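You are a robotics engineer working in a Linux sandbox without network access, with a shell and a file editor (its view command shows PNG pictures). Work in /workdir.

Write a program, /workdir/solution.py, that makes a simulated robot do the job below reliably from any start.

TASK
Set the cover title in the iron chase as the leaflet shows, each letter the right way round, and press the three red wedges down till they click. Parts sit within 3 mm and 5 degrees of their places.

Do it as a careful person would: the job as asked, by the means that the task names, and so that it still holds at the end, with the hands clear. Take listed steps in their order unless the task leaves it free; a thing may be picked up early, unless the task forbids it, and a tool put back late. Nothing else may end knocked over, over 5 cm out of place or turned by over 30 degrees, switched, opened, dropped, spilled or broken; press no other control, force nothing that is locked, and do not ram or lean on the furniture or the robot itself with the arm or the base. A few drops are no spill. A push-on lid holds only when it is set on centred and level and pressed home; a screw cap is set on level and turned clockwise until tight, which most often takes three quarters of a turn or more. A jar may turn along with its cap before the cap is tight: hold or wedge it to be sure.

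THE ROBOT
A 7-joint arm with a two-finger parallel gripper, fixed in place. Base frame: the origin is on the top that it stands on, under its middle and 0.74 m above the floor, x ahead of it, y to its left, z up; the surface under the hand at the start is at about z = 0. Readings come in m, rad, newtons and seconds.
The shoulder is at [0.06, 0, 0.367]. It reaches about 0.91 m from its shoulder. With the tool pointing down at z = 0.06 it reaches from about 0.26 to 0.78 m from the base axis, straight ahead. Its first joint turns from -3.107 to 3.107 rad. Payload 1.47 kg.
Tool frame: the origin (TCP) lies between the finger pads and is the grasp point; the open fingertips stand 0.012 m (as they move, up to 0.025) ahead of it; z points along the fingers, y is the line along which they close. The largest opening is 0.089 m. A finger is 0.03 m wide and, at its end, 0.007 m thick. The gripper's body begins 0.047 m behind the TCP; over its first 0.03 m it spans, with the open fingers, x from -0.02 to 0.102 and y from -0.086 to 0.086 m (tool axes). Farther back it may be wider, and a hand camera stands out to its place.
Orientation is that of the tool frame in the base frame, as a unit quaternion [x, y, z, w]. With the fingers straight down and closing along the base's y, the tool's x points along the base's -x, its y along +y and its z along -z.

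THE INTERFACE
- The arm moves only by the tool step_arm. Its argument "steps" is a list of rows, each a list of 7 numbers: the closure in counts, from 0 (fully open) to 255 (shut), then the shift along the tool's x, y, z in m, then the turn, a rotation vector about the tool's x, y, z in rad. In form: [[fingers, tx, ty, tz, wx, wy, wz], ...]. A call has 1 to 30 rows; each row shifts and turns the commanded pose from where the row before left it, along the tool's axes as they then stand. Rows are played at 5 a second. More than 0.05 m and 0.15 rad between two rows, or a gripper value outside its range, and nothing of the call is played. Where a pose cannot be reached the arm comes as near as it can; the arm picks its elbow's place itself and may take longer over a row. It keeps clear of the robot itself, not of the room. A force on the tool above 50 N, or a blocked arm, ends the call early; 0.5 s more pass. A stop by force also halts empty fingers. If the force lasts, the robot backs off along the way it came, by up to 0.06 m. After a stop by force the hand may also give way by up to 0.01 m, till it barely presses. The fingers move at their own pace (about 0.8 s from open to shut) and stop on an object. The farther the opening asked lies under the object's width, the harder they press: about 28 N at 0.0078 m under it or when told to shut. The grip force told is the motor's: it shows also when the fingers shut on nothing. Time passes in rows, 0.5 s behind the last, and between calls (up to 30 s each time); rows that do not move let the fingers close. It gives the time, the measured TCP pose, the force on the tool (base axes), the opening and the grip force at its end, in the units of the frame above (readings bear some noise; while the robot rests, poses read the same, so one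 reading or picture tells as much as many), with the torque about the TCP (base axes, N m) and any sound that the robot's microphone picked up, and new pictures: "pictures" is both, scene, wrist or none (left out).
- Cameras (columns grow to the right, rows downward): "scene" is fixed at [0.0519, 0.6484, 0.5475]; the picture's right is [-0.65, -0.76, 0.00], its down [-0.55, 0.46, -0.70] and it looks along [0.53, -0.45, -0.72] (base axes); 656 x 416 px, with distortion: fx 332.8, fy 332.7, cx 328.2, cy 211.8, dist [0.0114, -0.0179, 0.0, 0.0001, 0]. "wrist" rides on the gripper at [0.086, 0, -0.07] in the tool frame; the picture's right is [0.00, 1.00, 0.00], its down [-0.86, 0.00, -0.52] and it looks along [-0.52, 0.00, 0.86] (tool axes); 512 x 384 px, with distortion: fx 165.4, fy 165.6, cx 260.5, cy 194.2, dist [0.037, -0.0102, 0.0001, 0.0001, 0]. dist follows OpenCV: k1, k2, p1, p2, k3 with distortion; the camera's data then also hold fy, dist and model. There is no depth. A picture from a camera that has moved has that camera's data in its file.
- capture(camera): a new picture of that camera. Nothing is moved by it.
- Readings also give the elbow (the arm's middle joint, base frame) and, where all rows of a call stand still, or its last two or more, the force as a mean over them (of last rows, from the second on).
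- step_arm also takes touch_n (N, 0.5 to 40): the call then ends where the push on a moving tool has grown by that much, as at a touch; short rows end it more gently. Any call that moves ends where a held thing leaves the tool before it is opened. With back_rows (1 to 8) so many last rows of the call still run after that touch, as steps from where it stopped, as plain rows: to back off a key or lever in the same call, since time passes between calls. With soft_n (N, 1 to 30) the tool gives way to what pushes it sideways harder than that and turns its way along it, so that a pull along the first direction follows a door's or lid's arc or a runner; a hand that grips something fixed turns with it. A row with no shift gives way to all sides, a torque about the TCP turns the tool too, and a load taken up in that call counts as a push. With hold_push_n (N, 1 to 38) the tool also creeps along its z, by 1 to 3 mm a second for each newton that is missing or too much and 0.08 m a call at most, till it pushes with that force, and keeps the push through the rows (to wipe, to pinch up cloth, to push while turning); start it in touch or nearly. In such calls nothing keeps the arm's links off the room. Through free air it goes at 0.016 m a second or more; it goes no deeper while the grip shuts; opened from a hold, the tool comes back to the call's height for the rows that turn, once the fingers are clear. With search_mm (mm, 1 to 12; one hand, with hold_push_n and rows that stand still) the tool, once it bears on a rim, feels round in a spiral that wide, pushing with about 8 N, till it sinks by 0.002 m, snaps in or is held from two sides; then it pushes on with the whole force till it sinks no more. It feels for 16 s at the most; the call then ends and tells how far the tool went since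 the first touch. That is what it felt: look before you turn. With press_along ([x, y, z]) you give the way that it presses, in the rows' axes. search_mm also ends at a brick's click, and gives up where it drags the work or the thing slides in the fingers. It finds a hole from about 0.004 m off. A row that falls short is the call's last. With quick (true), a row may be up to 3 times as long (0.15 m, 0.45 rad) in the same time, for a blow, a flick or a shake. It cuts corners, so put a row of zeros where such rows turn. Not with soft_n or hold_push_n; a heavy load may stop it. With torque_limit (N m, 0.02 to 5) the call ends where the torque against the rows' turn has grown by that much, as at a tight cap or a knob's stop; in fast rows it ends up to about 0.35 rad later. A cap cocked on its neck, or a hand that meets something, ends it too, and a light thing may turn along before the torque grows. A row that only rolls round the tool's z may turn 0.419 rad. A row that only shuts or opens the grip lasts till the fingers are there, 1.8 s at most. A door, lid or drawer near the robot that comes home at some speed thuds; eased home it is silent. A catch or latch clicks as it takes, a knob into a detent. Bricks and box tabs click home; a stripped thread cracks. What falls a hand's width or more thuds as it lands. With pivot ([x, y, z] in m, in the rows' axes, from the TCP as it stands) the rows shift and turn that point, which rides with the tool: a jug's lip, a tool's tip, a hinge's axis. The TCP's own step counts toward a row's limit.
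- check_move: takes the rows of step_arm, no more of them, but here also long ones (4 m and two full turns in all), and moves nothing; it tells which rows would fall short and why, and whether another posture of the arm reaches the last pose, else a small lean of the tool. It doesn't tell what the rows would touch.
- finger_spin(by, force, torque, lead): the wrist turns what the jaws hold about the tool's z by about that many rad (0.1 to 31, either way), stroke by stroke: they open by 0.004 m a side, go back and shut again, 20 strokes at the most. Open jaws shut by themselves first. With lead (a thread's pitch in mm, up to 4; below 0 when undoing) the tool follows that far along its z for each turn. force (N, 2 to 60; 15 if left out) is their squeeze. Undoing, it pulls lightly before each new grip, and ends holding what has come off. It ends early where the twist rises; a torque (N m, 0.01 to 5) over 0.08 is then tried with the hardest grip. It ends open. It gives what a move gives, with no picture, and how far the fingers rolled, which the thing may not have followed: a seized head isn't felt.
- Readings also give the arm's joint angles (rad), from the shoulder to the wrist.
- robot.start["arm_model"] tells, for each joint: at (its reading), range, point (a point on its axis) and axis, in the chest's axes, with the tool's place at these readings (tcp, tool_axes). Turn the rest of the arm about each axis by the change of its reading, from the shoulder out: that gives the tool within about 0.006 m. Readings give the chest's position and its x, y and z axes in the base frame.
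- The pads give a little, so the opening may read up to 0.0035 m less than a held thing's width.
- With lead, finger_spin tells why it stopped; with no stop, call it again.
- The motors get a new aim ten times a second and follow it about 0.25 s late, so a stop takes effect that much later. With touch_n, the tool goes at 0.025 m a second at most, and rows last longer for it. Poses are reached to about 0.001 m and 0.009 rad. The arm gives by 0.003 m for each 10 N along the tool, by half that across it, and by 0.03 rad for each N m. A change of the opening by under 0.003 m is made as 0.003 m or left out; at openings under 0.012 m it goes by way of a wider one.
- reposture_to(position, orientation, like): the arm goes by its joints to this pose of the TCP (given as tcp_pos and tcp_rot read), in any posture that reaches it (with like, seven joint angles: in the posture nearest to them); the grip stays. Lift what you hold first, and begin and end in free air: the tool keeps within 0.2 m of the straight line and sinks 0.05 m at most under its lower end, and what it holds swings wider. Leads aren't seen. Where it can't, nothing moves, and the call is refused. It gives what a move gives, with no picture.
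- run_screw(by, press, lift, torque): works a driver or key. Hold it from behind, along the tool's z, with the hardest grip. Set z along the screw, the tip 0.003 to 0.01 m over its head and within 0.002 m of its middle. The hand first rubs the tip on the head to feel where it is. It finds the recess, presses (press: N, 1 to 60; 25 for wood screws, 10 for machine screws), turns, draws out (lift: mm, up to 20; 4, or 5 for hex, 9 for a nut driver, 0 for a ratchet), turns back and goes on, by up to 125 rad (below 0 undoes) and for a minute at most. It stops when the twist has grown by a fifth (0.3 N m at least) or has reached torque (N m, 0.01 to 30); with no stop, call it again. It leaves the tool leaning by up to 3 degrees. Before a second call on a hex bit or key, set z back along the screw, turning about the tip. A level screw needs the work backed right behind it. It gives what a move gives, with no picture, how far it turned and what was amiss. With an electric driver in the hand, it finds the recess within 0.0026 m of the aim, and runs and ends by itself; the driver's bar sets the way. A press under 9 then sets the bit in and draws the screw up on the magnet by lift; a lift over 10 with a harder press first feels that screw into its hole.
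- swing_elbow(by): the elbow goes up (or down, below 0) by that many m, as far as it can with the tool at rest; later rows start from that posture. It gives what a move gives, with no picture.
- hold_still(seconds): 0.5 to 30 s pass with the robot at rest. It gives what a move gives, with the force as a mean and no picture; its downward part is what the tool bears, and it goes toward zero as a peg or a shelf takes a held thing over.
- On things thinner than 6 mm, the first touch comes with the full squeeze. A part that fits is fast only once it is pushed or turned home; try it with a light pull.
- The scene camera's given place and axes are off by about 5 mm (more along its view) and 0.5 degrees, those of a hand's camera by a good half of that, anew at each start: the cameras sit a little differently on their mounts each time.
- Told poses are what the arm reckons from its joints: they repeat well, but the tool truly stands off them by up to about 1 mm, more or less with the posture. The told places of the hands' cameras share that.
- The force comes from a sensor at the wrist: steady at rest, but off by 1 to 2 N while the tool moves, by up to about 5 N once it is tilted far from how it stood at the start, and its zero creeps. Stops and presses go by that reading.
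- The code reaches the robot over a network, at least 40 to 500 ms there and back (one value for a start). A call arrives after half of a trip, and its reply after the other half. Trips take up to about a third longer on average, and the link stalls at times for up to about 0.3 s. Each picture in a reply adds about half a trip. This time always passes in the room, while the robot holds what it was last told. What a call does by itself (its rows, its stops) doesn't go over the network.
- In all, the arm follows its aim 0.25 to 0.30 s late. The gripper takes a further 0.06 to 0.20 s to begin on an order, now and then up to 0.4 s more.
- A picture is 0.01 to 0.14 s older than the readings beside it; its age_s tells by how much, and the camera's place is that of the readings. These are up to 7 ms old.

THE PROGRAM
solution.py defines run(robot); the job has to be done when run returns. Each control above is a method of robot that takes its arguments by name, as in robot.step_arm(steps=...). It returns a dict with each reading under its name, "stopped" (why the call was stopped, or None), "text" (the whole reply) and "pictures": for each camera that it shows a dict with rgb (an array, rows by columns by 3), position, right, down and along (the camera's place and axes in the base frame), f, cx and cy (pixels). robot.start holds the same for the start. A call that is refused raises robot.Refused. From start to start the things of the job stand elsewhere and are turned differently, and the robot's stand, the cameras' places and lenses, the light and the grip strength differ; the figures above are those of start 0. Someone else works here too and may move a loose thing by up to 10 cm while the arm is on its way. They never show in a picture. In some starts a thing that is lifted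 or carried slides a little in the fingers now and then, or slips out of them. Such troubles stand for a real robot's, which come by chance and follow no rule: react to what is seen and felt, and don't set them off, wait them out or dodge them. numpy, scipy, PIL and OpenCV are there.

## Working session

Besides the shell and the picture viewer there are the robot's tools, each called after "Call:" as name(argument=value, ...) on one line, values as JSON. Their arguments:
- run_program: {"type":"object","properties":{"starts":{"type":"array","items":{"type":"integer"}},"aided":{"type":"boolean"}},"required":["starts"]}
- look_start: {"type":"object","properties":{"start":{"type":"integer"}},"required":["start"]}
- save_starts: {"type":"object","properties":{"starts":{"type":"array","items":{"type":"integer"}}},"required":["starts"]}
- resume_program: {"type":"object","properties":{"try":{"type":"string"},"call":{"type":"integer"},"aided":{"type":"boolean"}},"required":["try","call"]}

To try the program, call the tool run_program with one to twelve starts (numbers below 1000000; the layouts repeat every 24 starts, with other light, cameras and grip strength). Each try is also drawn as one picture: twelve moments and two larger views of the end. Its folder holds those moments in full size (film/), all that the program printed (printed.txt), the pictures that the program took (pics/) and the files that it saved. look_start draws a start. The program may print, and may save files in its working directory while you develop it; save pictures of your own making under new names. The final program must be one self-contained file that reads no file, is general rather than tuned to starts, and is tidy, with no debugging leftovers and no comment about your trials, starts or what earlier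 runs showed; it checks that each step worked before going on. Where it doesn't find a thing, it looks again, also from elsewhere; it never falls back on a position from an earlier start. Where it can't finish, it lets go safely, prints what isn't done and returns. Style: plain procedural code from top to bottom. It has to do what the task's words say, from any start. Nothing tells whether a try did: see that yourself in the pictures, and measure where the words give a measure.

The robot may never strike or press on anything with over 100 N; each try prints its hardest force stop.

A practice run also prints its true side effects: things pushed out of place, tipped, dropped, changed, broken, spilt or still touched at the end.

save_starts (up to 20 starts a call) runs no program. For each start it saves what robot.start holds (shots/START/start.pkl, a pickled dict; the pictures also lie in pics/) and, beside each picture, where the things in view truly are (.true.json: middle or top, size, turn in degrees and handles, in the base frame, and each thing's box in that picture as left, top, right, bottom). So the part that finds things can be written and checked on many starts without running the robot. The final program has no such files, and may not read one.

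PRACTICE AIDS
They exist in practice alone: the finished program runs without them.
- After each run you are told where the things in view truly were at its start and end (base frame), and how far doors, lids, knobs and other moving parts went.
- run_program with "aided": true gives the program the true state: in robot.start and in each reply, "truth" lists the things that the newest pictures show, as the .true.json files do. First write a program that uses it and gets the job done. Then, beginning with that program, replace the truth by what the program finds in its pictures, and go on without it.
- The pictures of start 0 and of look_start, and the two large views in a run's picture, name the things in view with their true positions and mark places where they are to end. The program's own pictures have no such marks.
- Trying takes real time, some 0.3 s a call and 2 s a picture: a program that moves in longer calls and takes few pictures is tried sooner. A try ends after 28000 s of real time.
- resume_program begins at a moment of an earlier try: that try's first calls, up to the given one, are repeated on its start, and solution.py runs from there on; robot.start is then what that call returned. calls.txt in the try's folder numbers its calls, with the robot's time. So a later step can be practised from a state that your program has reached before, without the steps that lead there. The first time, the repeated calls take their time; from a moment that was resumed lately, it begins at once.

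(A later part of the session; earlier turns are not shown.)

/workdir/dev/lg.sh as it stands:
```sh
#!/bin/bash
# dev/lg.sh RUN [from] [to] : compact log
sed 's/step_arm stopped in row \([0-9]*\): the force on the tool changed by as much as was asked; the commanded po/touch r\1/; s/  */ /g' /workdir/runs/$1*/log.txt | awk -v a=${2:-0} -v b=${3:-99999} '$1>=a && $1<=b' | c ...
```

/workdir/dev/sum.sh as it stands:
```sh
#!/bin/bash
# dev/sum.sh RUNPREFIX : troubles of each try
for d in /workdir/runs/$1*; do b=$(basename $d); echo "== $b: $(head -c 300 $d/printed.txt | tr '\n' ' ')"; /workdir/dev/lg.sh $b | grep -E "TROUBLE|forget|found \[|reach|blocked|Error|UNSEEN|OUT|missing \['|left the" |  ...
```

Call:
run_program(starts=[48,49,52,54,55,56,60,63])

```text
start 48: the program ran to its end; ended at 195 s after 65 calls; force stops 0; side effects: none; picture: runs/018_start48/film.png
truly, at the start (base frame, m): iron chase middle [0.314, 0.168, 0.014], turned -36.0 degrees; letter n block middle [0.495, 0.469, 0.015], turned 149.0 degrees; letter e block middle [0.203, 0.485, 0.018], turned 32.0 degrees; letter d block middle [0.47, 0.323, 0.018], turned -178.0 degrees; letter r block middle [0.382, 0.324, 0.018], turned -26.0 degrees; letter a block middle [0.403, 0.409, 0.018], turned -113.0 degrees; letter g block middle [0.219, 0.603, 0.018], turned 32.0 degrees; flower block middle [0.329, 0.441, 0.018], turned 68.0 degrees; letter y block middle [0.405, 0.629, 0.018], turned 2.0 degrees; letter r block middle [0.276, 0.608, 0.018], turned -20.0 degrees; letter a block middle [0.164, 0.553, 0.018], turned -27.0 degrees; letter i block middle [0.27, 0.312, 0.018], turned -99.0 degrees; letter d block middle [0.324, 0.652, 0.015], turned 41.0 degrees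; flower block middle [0.251, 0.376, 0.018], turned -128.0 degrees; long bar middle [0.455, -0.238, 0.015], turned -170.0 degrees; long bar middle [0.277, -0.041, 0.015], turned 50.0 degrees
truly, at the end (base frame, m): iron chase middle [0.314, 0.168, 0.014], turned -36.0 degrees; letter n block middle [0.495, 0.469, 0.015], turned 149.0 degrees; letter e block middle [0.203, 0.485, 0.018], turned 32.0 degrees; letter d block middle [0.47, 0.323, 0.018], turned -178.0 degrees; letter r block middle [0.382, 0.324, 0.018], turned -26.0 degrees; letter a block middle [0.403, 0.409, 0.018], turned -113.0 degrees; letter g block middle [0.219, 0.603, 0.018], turned 32.0 degrees; flower block middle [0.329, 0.441, 0.018], turned 68.0 degrees; letter y block middle [0.405, 0.629, 0.018], turned 2.0 degrees; letter r block middle [0.276, 0.608, 0.018], turned -20.0 degrees; letter a block middle [0.164, 0.553, 0.018], turned -27.0 degrees; letter i block middle [0.27, 0.312, 0.018], turned -99.0 degrees; letter d block middle [0.324, 0.652, 0.015], turned 41.0 degrees; flower block middle [0.251, 0.376, 0.018], turned -128.0 degrees; long bar middle [0.455, -0.238, 0.015], turned -170.0 degrees; long bar middle [0.331, 0.219, 0.018], turned -36.0 degrees
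Stopped: the long bar could not be got into its place.
The result could not be checked: a pose is out of reach.
cpu 28 real 253 s, sim 195 s, troubles 14

start 49: the program ran to its end; ended at 162 s after 63 calls; force stops 0; side effects: none; picture: runs/018_start49/film.png
truly, at the start (base frame, m): iron chase middle [0.3, 0.29, 0.014], turned -90.0 degrees; letter n block middle [0.435, 0.345, 0.018], turned 64.0 degrees; letter e block middle [0.458, 0.48, 0.018], turned 25.0 degrees; letter d block middle [0.315, 0.728, 0.018], turned 16.0 degrees; letter r block middle [0.474, 0.535, 0.018], turned -140.0 degrees; letter a block middle [0.204, 0.68, 0.018], turned -110.0 degrees; letter g block middle [0.471, 0.586, 0.018], turned -177.0 degrees; flower block middle [0.421, 0.295, 0.018], turned 112.0 degrees; letter y block middle [0.131, 0.583, 0.011], turned 162.0 degrees; letter r block middle [0.366, 0.455, 0.018], turned 172.0 degrees; letter a block middle [0.192, 0.735, 0.018], turned -103.0 degrees; letter i block middle [0.287, 0.509, 0.018], turned 170.0 degrees; letter d block middle [0.226, 0.416, 0.018], turned -91.0 degrees; flower block middle [0.156, 0.628, 0.018], turned 11.0 degrees; long bar middle [0.442, 0.04, 0.015], turned -119.0 degrees; long bar middle [0.262, 0.07, 0.015], turned -113.0 degrees
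truly, at the end (base frame, m): iron chase middle [0.3, 0.29, 0.014], turned -90.0 degrees; letter n block middle [0.435, 0.345, 0.018], turned 64.0 degrees; letter e block middle [0.458, 0.48, 0.018], turned 25.0 degrees; letter d block middle [0.315, 0.728, 0.018], turned 16.0 degrees; letter r block middle [0.474, 0.535, 0.018], turned -140.0 degrees; letter a block middle [0.204, 0.68, 0.018], turned -110.0 degrees; letter g block middle [0.471, 0.586, 0.018], turned -177.0 degrees; flower block middle [0.421, 0.295, 0.018], turned 112.0 degrees; letter y block middle [0.131, 0.583, 0.011], turned 162.0 degrees; letter r block middle [0.366, 0.455, 0.018], turned 172.0 degrees; letter a block middle [0.192, 0.735, 0.018], turned -103.0 degrees; letter i block middle [0.287, 0.509, 0.018], turned 170.0 degrees; letter d block middle [0.226, 0.416, 0.018], turned -91.0 degrees; flower block middle [0.156, 0.628, 0.018], turned 11.0 degrees; long bar middle [0.442, 0.04, 0.015], turned -119.0 degrees; long bar middle [0.333, 0.306, 0.018], turned -90.0 degrees
Stopped: the long bar could not be got into its place.
The result could not be checked: a pose is out of reach.
cpu 32 real 221 s, sim 162 s, troubles 16

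start 52: the program ran to its end; ended at 1931 s after 561 calls; force stops 0; side effects: none; picture: runs/018_start52/film.png
truly, at the start (base frame, m): iron chase middle [0.3, 0.24, 0.014], turned -90.0 degrees; letter n block middle [0.403, 0.315, 0.018], turned -14.0 degrees; letter e block middle [0.264, 0.409, 0.018], turned -26.0 degrees; letter d block middle [0.48, 0.627, 0.018], turned -123.0 degrees; letter r block middle [0.174, 0.697, 0.016], turned 6.0 degrees; letter a block middle [0.452, 0.502, 0.018], turned 85.0 degrees; letter g block middle [0.148, 0.528, 0.016], turned -132.0 degrees; flower block middle [0.389, 0.712, 0.007], turned 63.0 degrees; letter y block middle [0.179, 0.297, 0.018], turned -9.0 degrees; letter r block middle [0.158, 0.463, 0.018], turned 86.0 degrees; letter a block middle [0.148, 0.349, 0.016], turned -70.0 degrees; letter i block middle [0.276, 0.655, 0.018], turned 10.0 degrees; letter d block middle [0.403, 0.449, 0.018], turned -149.0 degrees; flower block middle [0.208, 0.366, 0.018], turned -176.0 degrees; long bar middle [0.44, 0.102, 0.015], turned -114.0 degrees; long bar middle [0.491, -0.017, 0.015], turned 157.0 degrees
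truly, at the end (base frame, m): iron chase middle [0.3, 0.24, 0.014], turned -90.0 degrees; letter n block middle [0.329, 0.312, 0.021], turned 90.0 degrees; letter e block middle [0.329, 0.292, 0.021], turned -90.0 degrees; letter d block middle [0.291, 0.218, 0.021], turned -90.0 degrees; letter r block middle [0.291, 0.275, 0.021], turned -90.0 degrees; letter a block middle [0.291, 0.252, 0.021], turned -90.0 degrees; letter g block middle [0.329, 0.204, 0.021], turned -90.0 degrees; flower block middle [0.389, 0.712, 0.007], turned 63.0 degrees; letter y block middle [0.291, 0.297, 0.021], turned -90.0 degrees; letter r block middle [0.329, 0.25, 0.021], turned -90.0 degrees; letter a block middle [0.329, 0.227, 0.021], turned -90.0 degrees; letter i block middle [0.291, 0.235, 0.021], turned 90.0 degrees; letter d block middle [0.329, 0.271, 0.021], turned -90.0 degrees; flower block middle [0.291, 0.315, 0.021], turned -90.0 degrees; long bar middle [0.352, 0.256, 0.018], turned -90.0 degrees; long bar middle [0.491, -0.017, 0.014], turned 157.0 degrees
Stopped: a flower block could not be got into its place.
Not done: a flower block is not seen in its place; the long bar is not seen in its place; the side bar is not seen in its place; the short wedge is not seen in its place; the short wedge is not seen in its place; the long wedge is not seen in its place.
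cpu 215 real 2406 s, sim 1931 s, troubles 1

start 54: the program ran to its end; ended at 1157 s after 382 calls; force stops 0; side effects: none; picture: runs/018_start54/film.png
truly, at the start (base frame, m): iron chase middle [0.319, 0.18, 0.014], turned -3.0 degrees; letter n block middle [0.453, 0.335, 0.018], turned -135.0 degrees; letter e block middle [0.467, 0.401, 0.018], turned -2.0 degrees; letter d block middle [0.432, 0.464, 0.018], turned -35.0 degrees; letter r block middle [0.23, 0.623, 0.018], turned 29.0 degrees; letter a block middle [0.36, 0.447, 0.018], turned -105.0 degrees; letter g block middle [0.332, 0.321, 0.018], turned 22.0 degrees; flower block middle [0.29, 0.428, 0.018], turned 57.0 degrees; letter y block middle [0.188, 0.31, 0.018], turned 133.0 degrees; letter r block middle [0.178, 0.58, 0.018], turned 18.0 degrees; letter a block middle [0.327, 0.644, 0.018], turned -129.0 degrees; letter i block middle [0.428, 0.387, 0.018], turned 131.0 degrees; letter d block middle [0.204, 0.53, 0.018], turned -149.0 degrees; flower block middle [0.268, 0.329, 0.018], turned 28.0 degrees; long bar middle [0.327, -0.116, 0.015], turned -175.0 degrees; long bar middle [0.403, -0.031, 0.015], turned 126.0 degrees
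truly, at the end (base frame, m): iron chase middle [0.319, 0.181, 0.014], turned -3.0 degrees; letter n block middle [0.249, 0.213, 0.021], turned -3.0 degrees; letter e block middle [0.269, 0.212, 0.021], turned -3.0 degrees; letter d block middle [0.289, 0.211, 0.021], turned -3.0 degrees; letter r block middle [0.284, 0.173, 0.021], turned -3.0 degrees; letter a block middle [0.333, 0.209, 0.021], turned -3.0 degrees; letter g block middle [0.356, 0.208, 0.021], turned -3.0 degrees; flower block middle [0.358, 0.169, 0.021], turned -3.0 degrees; letter y block middle [0.262, 0.175, 0.021], turned -3.0 degrees; letter r block middle [0.311, 0.21, 0.021], turned -3.0 degrees; letter a block middle [0.306, 0.172, 0.021], turned -3.0 degrees; letter i block middle [0.324, 0.171, 0.021], turned -3.0 degrees; letter d block middle [0.34, 0.17, 0.021], turned -3.0 degrees; flower block middle [0.244, 0.175, 0.021], turned -3.0 degrees; long bar middle [0.3, 0.15, 0.018], turned 177.0 degrees; long bar middle [0.304, 0.233, 0.018], turned 177.0 degrees
Stopped: the side bar could not be got into its place.
Not done: the side bar is not seen in its place; the short wedge is not seen in its place; the short wedge is not seen in its place; the long wedge is not seen in its place.
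cpu 146 real 1723 s, sim 1157 s, troubles 17

start 55: the program ran to its end; ended at 1187 s after 409 calls; force stops 0; side effects: none; picture: runs/018_start55/film.png
truly, at the start (base frame, m): iron chase middle [0.289, 0.224, 0.014], turned 8.0 degrees; letter n block middle [0.441, 0.405, 0.018], turned 26.0 degrees; letter e block middle [0.192, 0.552, 0.018], turned 67.0 degrees; letter d block middle [0.33, 0.546, 0.018], turned 74.0 degrees; letter r block middle [0.295, 0.657, 0.018], turned 159.0 degrees; letter a block middle [0.341, 0.386, 0.018], turned -2.0 degrees; letter g block middle [0.373, 0.443, 0.018], turned 111.0 degrees; flower block middle [0.385, 0.557, 0.018], turned -170.0 degrees; letter y block middle [0.148, 0.608, 0.018], turned 111.0 degrees; letter r block middle [0.291, 0.393, 0.018], turned -103.0 degrees; letter a block middle [0.208, 0.406, 0.018], turned 53.0 degrees; letter i block middle [0.456, 0.596, 0.018], turned 166.0 degrees; letter d block middle [0.214, 0.677, 0.018], turned 165.0 degrees; flower block middle [0.443, 0.208, 0.018], turned -168.0 degrees; long bar middle [0.201, -0.13, 0.015], turned 88.0 degrees; long bar middle [0.236, 0.064, 0.015], turned 36.0 degrees
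truly, at the end (base frame, m): iron chase middle [0.289, 0.225, 0.014], turned 8.0 degrees; letter n block middle [0.214, 0.243, 0.021], turned 8.0 degrees; letter e block middle [0.234, 0.246, 0.021], turned 8.0 degrees; letter d block middle [0.254, 0.249, 0.021], turned 8.0 degrees; letter r block middle [0.256, 0.21, 0.021], turned 8.0 degrees; letter a block middle [0.298, 0.255, 0.021], turned 8.0 degrees; letter g block middle [0.32, 0.258, 0.021], turned 8.0 degrees; flower block middle [0.329, 0.221, 0.021], turned -172.0 degrees; letter y block middle [0.234, 0.207, 0.021], turned 8.0 degrees; letter r block middle [0.275, 0.252, 0.021], turned 8.0 degrees; letter a block middle [0.278, 0.213, 0.021], turned 8.0 degrees; letter i block middle [0.295, 0.215, 0.021], turned 8.0 degrees; letter d block middle [0.312, 0.218, 0.021], turned 8.0 degrees; flower block middle [0.216, 0.205, 0.021], turned -172.0 degrees; long bar middle [0.314, 0.188, 0.024], turned -171.0 degrees; long bar middle [0.265, 0.273, 0.018], turned 8.0 degrees
Stopped: the long bar could not be got into its place.
Not done: the letter I is off by 3.2 mm and 19 degrees; the long bar is not seen in its place; the side bar is not seen in its place; the short wedge is not seen in its place; the short wedge is not seen in its place; the long wedge is not seen in its place.
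cpu 92 real 1865 s, sim 1187 s, troubles 11

start 56: the program ran to its end; ended at 1000 s after 355 calls; force stops 0; side effects: none; picture: runs/018_start56/film.png
truly, at the start (base frame, m): iron chase middle [0.3, 0.29, 0.014], turned -90.0 degrees; letter n block middle [0.176, 0.407, 0.018], turned -150.0 degrees; letter e block middle [0.293, 0.526, 0.018], turned 157.0 degrees; letter d block middle [0.409, 0.386, 0.018], turned -102.0 degrees; letter r block middle [0.352, 0.636, 0.018], turned -82.0 degrees; letter a block middle [0.467, 0.598, 0.018], turned 120.0 degrees; letter g block middle [0.158, 0.591, 0.018], turned 173.0 degrees; flower block middle [0.398, 0.221, 0.018], turned -176.0 degrees; letter y block middle [0.339, 0.457, 0.018], turned -121.0 degrees; letter r block middle [0.261, 0.419, 0.018], turned 177.0 degrees; letter a block middle [0.161, 0.485, 0.018], turned 144.0 degrees; letter i block middle [0.388, 0.483, 0.018], turned 14.0 degrees; letter d block middle [0.239, 0.603, 0.018], turned -28.0 degrees; flower block middle [0.358, 0.148, 0.018], turned 108.0 degrees; long bar middle [0.452, 0.097, 0.015], turned 73.0 degrees; long bar middle [0.3, 0.061, 0.015], turned 101.0 degrees
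truly, at the end (base frame, m): iron chase middle [0.301, 0.29, 0.014], turned -90.0 degrees; letter n block middle [0.329, 0.362, 0.021], turned -90.0 degrees; letter e block middle [0.329, 0.342, 0.021], turned -90.0 degrees; letter d block middle [0.329, 0.322, 0.021], turned -90.0 degrees; letter r block middle [0.291, 0.325, 0.021], turned -90.0 degrees; letter a block middle [0.329, 0.278, 0.021], turned -90.0 degrees; letter g block middle [0.329, 0.255, 0.021], turned -90.0 degrees; flower block middle [0.291, 0.365, 0.021], turned 90.0 degrees; letter y block middle [0.291, 0.347, 0.021], turned -90.0 degrees; letter r block middle [0.329, 0.3, 0.021], turned -90.0 degrees; letter a block middle [0.291, 0.303, 0.021], turned -90.0 degrees; letter i block middle [0.291, 0.285, 0.021], turned 90.0 degrees; letter d block middle [0.291, 0.269, 0.021], turned -90.0 degrees; flower block middle [0.291, 0.251, 0.021], turned 90.0 degrees; long bar middle [0.269, 0.308, 0.018], turned 90.0 degrees; long bar middle [0.352, 0.308, 0.018], turned 90.0 degrees
The title is set and the wedges have clicked.
cpu 70 real 1611 s, sim 1000 s, troubles 0

start 60: the program ran to its end; ended at 1204 s after 420 calls; force stops 0; side effects: none; picture: runs/018_start60/film.png
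truly, at the start (base frame, m): iron chase middle [0.326, 0.225, 0.014], turned -87.0 degrees; letter n block middle [0.435, 0.651, 0.018], turned 178.0 degrees; letter e block middle [0.444, 0.366, 0.018], turned -7.0 degrees; letter d block middle [0.229, 0.397, 0.018], turned -37.0 degrees; letter r block middle [0.437, 0.43, 0.018], turned 126.0 degrees; letter a block middle [0.145, 0.454, 0.015], turned -105.0 degrees; letter g block middle [0.376, 0.649, 0.018], turned -73.0 degrees; flower block middle [0.355, 0.564, 0.018], turned 149.0 degrees; letter y block middle [0.198, 0.329, 0.018], turned -59.0 degrees; letter r block middle [0.292, 0.409, 0.018], turned 130.0 degrees; letter a block middle [0.355, 0.487, 0.018], turned 52.0 degrees; letter i block middle [0.339, 0.376, 0.018], turned -41.0 degrees; letter d block middle [0.181, 0.566, 0.018], turned -158.0 degrees; flower block middle [0.311, 0.687, 0.018], turned 0.0 degrees; long bar middle [0.42, 0.02, 0.015], turned -87.0 degrees; long bar middle [0.333, -0.024, 0.015], turned -70.0 degrees
truly, at the end (base frame, m): iron chase middle [0.326, 0.225, 0.014], turned -87.0 degrees; letter n block middle [0.351, 0.299, 0.021], turned -87.0 degrees; letter e block middle [0.352, 0.279, 0.021], turned -87.0 degrees; letter d block middle [0.353, 0.258, 0.021], turned -87.0 degrees; letter r block middle [0.315, 0.26, 0.021], turned -87.0 degrees; letter a block middle [0.316, 0.237, 0.021], turned -87.0 degrees; letter g block middle [0.357, 0.191, 0.021], turned -87.0 degrees; flower block middle [0.313, 0.299, 0.021], turned 93.0 degrees; letter y block middle [0.314, 0.281, 0.021], turned -87.0 degrees; letter r block middle [0.355, 0.237, 0.021], turned -87.0 degrees; letter a block middle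 [0.356, 0.214, 0.021], turned -87.0 degrees; letter i block middle [0.317, 0.22, 0.021], turned -87.0 degrees; letter d block middle [0.318, 0.203, 0.021], turned -87.0 degrees; flower block middle [0.319, 0.185, 0.021], turned 93.0 degrees; long bar middle [0.377, 0.246, 0.018], turned -87.0 degrees; long bar middle [0.294, 0.241, 0.018], turned 93.0 degrees
Not done: the short wedge has not clicked.
cpu 91 real 1759 s, sim 1204 s, troubles 4

start 63: the program ran to its end; ended at 1283 s after 419 calls; force stops 0; side effects: none; picture: runs/018_start63/film.png
truly, at the start (base frame, m): iron chase middle [0.3, 0.19, 0.014], turned -90.0 degrees; letter n block middle [0.191, 0.291, 0.018], turned 7.0 degrees; letter e block middle [0.437, 0.144, 0.018], turned 148.0 degrees; letter d block middle [0.229, 0.485, 0.018], turned 120.0 degrees; letter r block middle [0.415, 0.364, 0.018], turned 174.0 degrees; letter a block middle [0.449, 0.241, 0.018], turned 141.0 degrees; letter g block middle [0.132, 0.519, 0.011], turned 178.0 degrees; flower block middle [0.3, 0.449, 0.018], turned -4.0 degrees; letter y block middle [0.247, 0.61, 0.018], turned 153.0 degrees; letter r block middle [0.144, 0.434, 0.015], turned -37.0 degrees; letter a block middle [0.423, 0.46, 0.018], turned -165.0 degrees; letter i block middle [0.295, 0.326, 0.018], turned -147.0 degrees; letter d block middle [0.147, 0.588, 0.016], turned 139.0 degrees; flower block middle [0.37, 0.493, 0.018], turned -162.0 degrees; long bar middle [0.426, -0.278, 0.008], turned 176.0 degrees; long bar middle [0.145, 0.249, 0.009], turned 90.0 degrees
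truly, at the end (base frame, m): iron chase middle [0.3, 0.19, 0.014], turned -90.0 degrees; letter n block middle [0.329, 0.262, 0.021], turned 90.0 degrees; letter e block middle [0.329, 0.242, 0.021], turned -90.0 degrees; letter d block middle [0.329, 0.221, 0.021], turned -90.0 degrees; letter r block middle [0.329, 0.2, 0.021], turned -90.0 degrees; letter a block middle [0.329, 0.176, 0.021], turned -90.0 degrees; letter g block middle [0.36, 0.313, 0.017], turned 1.0 degrees; flower block middle [0.3, 0.449, 0.018], turned -4.0 degrees; letter y block middle [0.247, 0.61, 0.018], turned 153.0 degrees; letter r block middle [0.144, 0.434, 0.015], turned -36.0 degrees; letter a block middle [0.423, 0.46, 0.018], turned -165.0 degrees; letter i block middle [0.295, 0.326, 0.018], turned -147.0 degrees; letter d block middle [0.147, 0.588, 0.016], turned 139.0 degrees; flower block middle [0.37, 0.493, 0.018], turned -162.0 degrees; long bar middle [0.426, -0.278, 0.008], turned 176.0 degrees; long bar middle [0.351, 0.207, 0.018], turned 90.0 degrees
Stopped: the letter G could not be got into its place.
Not done: the letter G is not seen in its place; the thin strip is not seen in its place; a flower block is not seen in its place; the letter Y is not seen in its place; the letter R is not seen in its place; the letter A is not seen in its place; the letter I is not seen in its place; the letter D is not seen in its place; a flower block is not seen in its place; the long bar is not seen in its place; the side bar is not seen in its place; the short wedge is not seen in its place; the short wedge is not seen in its place; the long wedge is not seen in its place.
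cpu 188 real 1559 s, sim 1283 s, troubles 2
```

```bash
cd /workdir
dev/sum.sh 018 7 110 | cut -c1-150
```

```text
== 018_start48: Stopped: the long bar could not be got into its place. The result could not be checked: a pose is out of reach. cpu 28 real 253 s, sim
 21 96.3 forget [N [496.1 468.3 15.7] up[0.2 0.1 1.0] m0.64 r0.39]
 39 157.5 ! step_arm [-0.1 -0.4 0.1] out of reach, approached as far as the arm can: row 4 (row 4: joint 7 at 
 39 159.8 T travel : a pose is out of reach
 41 161.3 ! step_arm [ 0.1 -0.5 0.0] out of reach, approached as far as the arm can: row 1 (row 1: joint 7 at 
 41 162.6 T travel : a pose is out of reach
 43 163.9 ! step_arm [-0.2 -0.6 -0.1] out of reach, approached as far as the arm can: row 1 (row 1: joint 7 at
 43 165.2 T travel : a pose is out of reach
== 018_start49: Stopped: the long bar could not be got into its place. The result could not be checked: a pose is out of reach. cpu 32 real 221 s, sim
 20 82.8 forget [Y [131.5 583.2 11.0] up[ 1.0 -0.0 0.0] m0.77 r0.00]
 20 82.8 mount [ 4.3 2.0 -1.6] [0.2 0.4 0.2] missing ['Y'] 22
 33 124.2 ! step_arm [-0.3 0.0 -0.1] out of reach, approached as far as the arm can: row 3 (row 3: joint 7 at 
 33 125.7 T travel : a pose is out of reach
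 35 126.8 ! step_arm [-0.4 0.1 -0.4] out of reach, approached as far as the arm can: row 1 (row 1: joint 7 at 
 35 128.3 T travel : a pose is out of reach
 37 129.8 ! step_arm [-0.4 0.0 -0.3] out of reach, approached as far as the arm can: row 1 (row 1: joint 6, 7 
== 018_start52: Stopped: a flower block could not be got into its place. Not done: a flower block is not seen in its place; the long bar is not seen i
 21 93.6 forget [* [388.2 712.3 7.0] up[-1.0 0.0 0.0] m0.79 r0.00]
 21 93.6 mount [-1.4 2.0 -2.6] [-0.1 0.0 0.0] missing ['*', '*'] 22
 191 653.1 T pick : there is no way to grip the letter R
 291 962.7 scan for ['*', '*'] found [* [388.2 712.4 7.1] up[-1.0 0.0 0.0] m0.81 r0.00]
 295 987.7 forget [* [388.2 712.4 7.1] up[-1.0 0.0 0.0] m0.81 r0.00]
 311 1034.3 scan for ['*', '*'] found [* [386.9 709.5 7.0] up[-1.0 -0.0 -0.0] m0.78 r0.00]
 315 1057.9 forget [* [386.9 709.5 7.0] up[-1.0 -0.0 -0.0] m0.78 r0.00]
== 018_start54: Stopped: the side bar could not be got into its place. Not done: the side bar is not seen in its place; the short wedge is not seen in
 280 812.2 T push : the fingers met something behind the long bar
 284 819.3 form lo[2.0 0.1 0.2] N[-1.3 0.3 9.9] th[2.1 0.3 0.1] *[-2.8 -0.1 0.2] loOUT (16)
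 286 829.7 T pick : there is no way to grip the long bar
 307 883.0 T push : the fingers met something behind the long bar
 328 950.0 T pick : there is no way to grip the side bar
 333 973.0 T pick : there is no way to grip the side bar
 336 983.6 T pick : there is no way to grip the side bar
== 018_start55: Stopped: the long bar could not be got into its place. Not done: the letter I is off by 3.2 mm and 19 degrees; the long bar is not see
 294 887.6 form NUNSEEN (15)
 306 919.6 T push : the fingers met something behind the long bar
 310 927.3 form N[-0.7 0.5 11.5] th[2.0 0.3 0.2] *[-1.9 0.0 0.4] loOUT (16)
 312 936.6 T pick : there is no way to grip the long bar
 333 989.5 T push : the fingers met something behind the long bar
 337 997.3 form N[-0.6 0.3 12.3] th[2.1 0.3 0.2] *[-1.7 0.1 0.6] loOUT (16)
 339 1006.5 T pick : there is no way to grip the long bar
== 018_start56: The title is set and the wedges have clicked. cpu 70 real 1611 s, sim 1000 s, troubles 0 
 81 234.0 forget [A [160.9 484.7 17.5] m0.71 r0.82]
 106 299.6 scan for ['A', 'A'] found [A [160.6 484.9 17.5] m0.72 r0.76]
== 018_start60: Not done: the short wedge has not clicked. cpu 91 real 1759 s, sim 1204 s, troubles 4 
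 374 1065.7 T set_in : the long wedge does not go into its place
 376 1069.3 forget [long wedge [305.4 406.4 61.4] m0.80 r0.00]
 381 1080.3 scan for ['long wedge'] found [long wedge [304.5 402.4 15.9] m0.89 r0.00]
 393 1109.8 ! step_arm [ 0.2 -0.5 0.1] out of reach, approached as far as the arm can: row 3 (row 3: joint 1, 
 393 1111.0 T press : a pose is out of reach
 398 1128.7 ! step_arm [ 0.6 -0.5 0.2] out of reach, approached as far as the arm can: row 3 (row 3: joint 1, 
 398 1130.0 T press : a pose is out of reach
== 018_start63: Stopped: the letter G could not be got into its place. Not done: the letter G is not seen in its place; the thin strip is not seen in 
 20 84.9 forget [R [142.6 432.7 15.9] up[0.2 0.1 1.0] m0.58 r0.59]
 25 103.6 forget [G [131.0 517.9 11.1] up[1.0 0.0 0.0] m0.78 r0.00]
 27 111.3 T pick : there is no way to grip the long bar
 141 421.7 ! step_arm [ 0.0 0.1 -0.6] out of reach, approached as far as the arm can: row 20 (row 20: joint 5 
 141 426.4 T travel : a pose is out of reach
 144 431.6 forget [G [394.5 338.7 65.1] m0.65 r0.50]
 149 445.3 scan for ['G'] found [G [359.4 311.6 17.1] up[ 1.0 -0.0 0.0] m0.72 r0.00]
```

View /workdir/runs/018_start56/film.png

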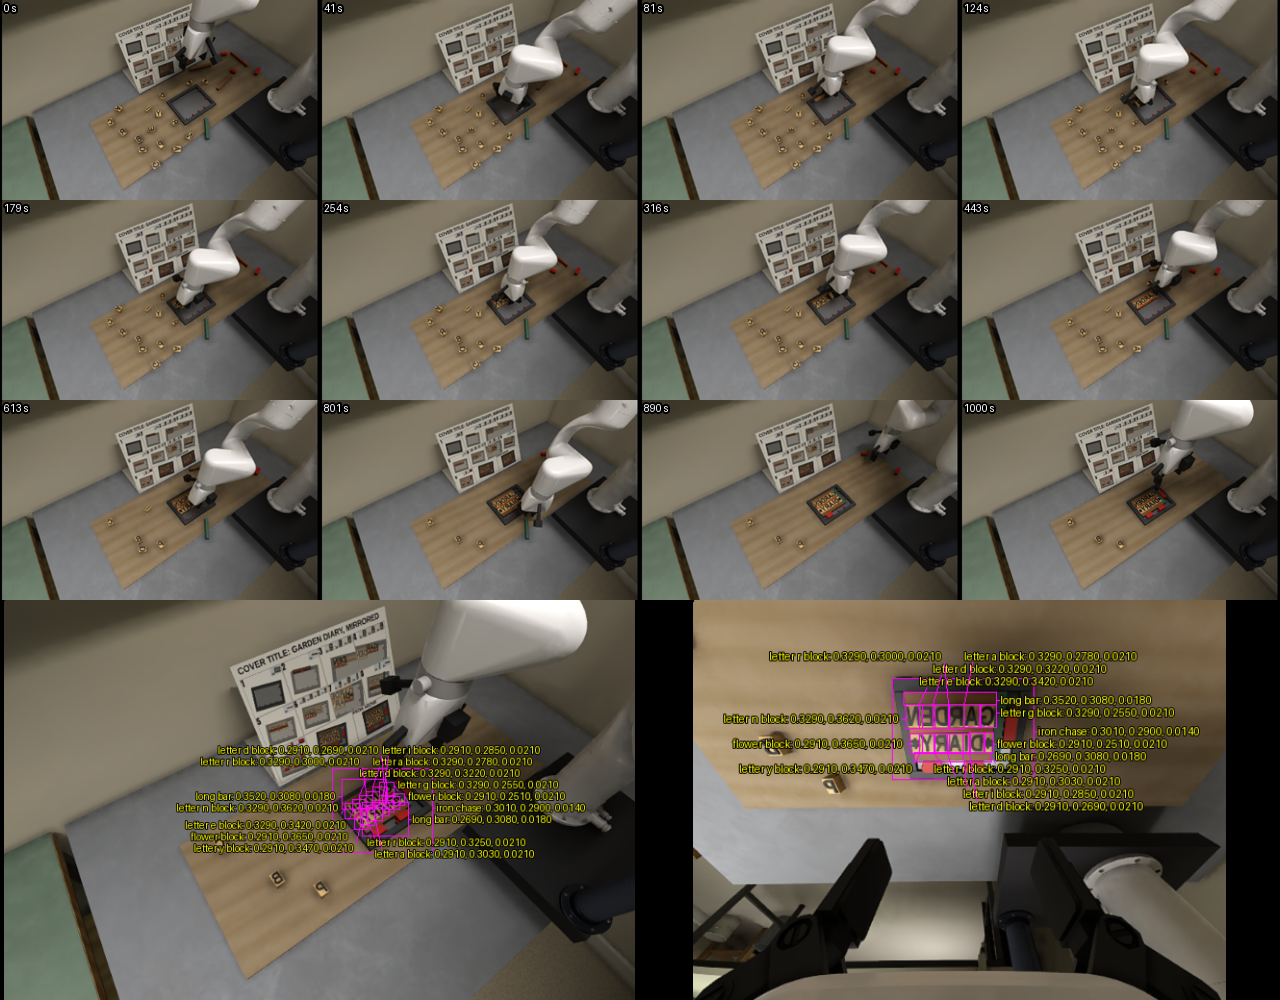

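```bash
cd /workdir && ls && wc -l src/*
```

```text
dev
pics
runs
shots
solution.py
src
start0
tmp
   89 src/00_head.py
   82 src/10_geometry.py
  254 src/20_arm.py
  122 src/25_shapes.py
  197 src/30_sight.py
  290 src/35_find.py
  207 src/40_look.py
  284 src/45_grips.py
  222 src/50_hand.py
  150 src/60_run.py
 1897 total
```

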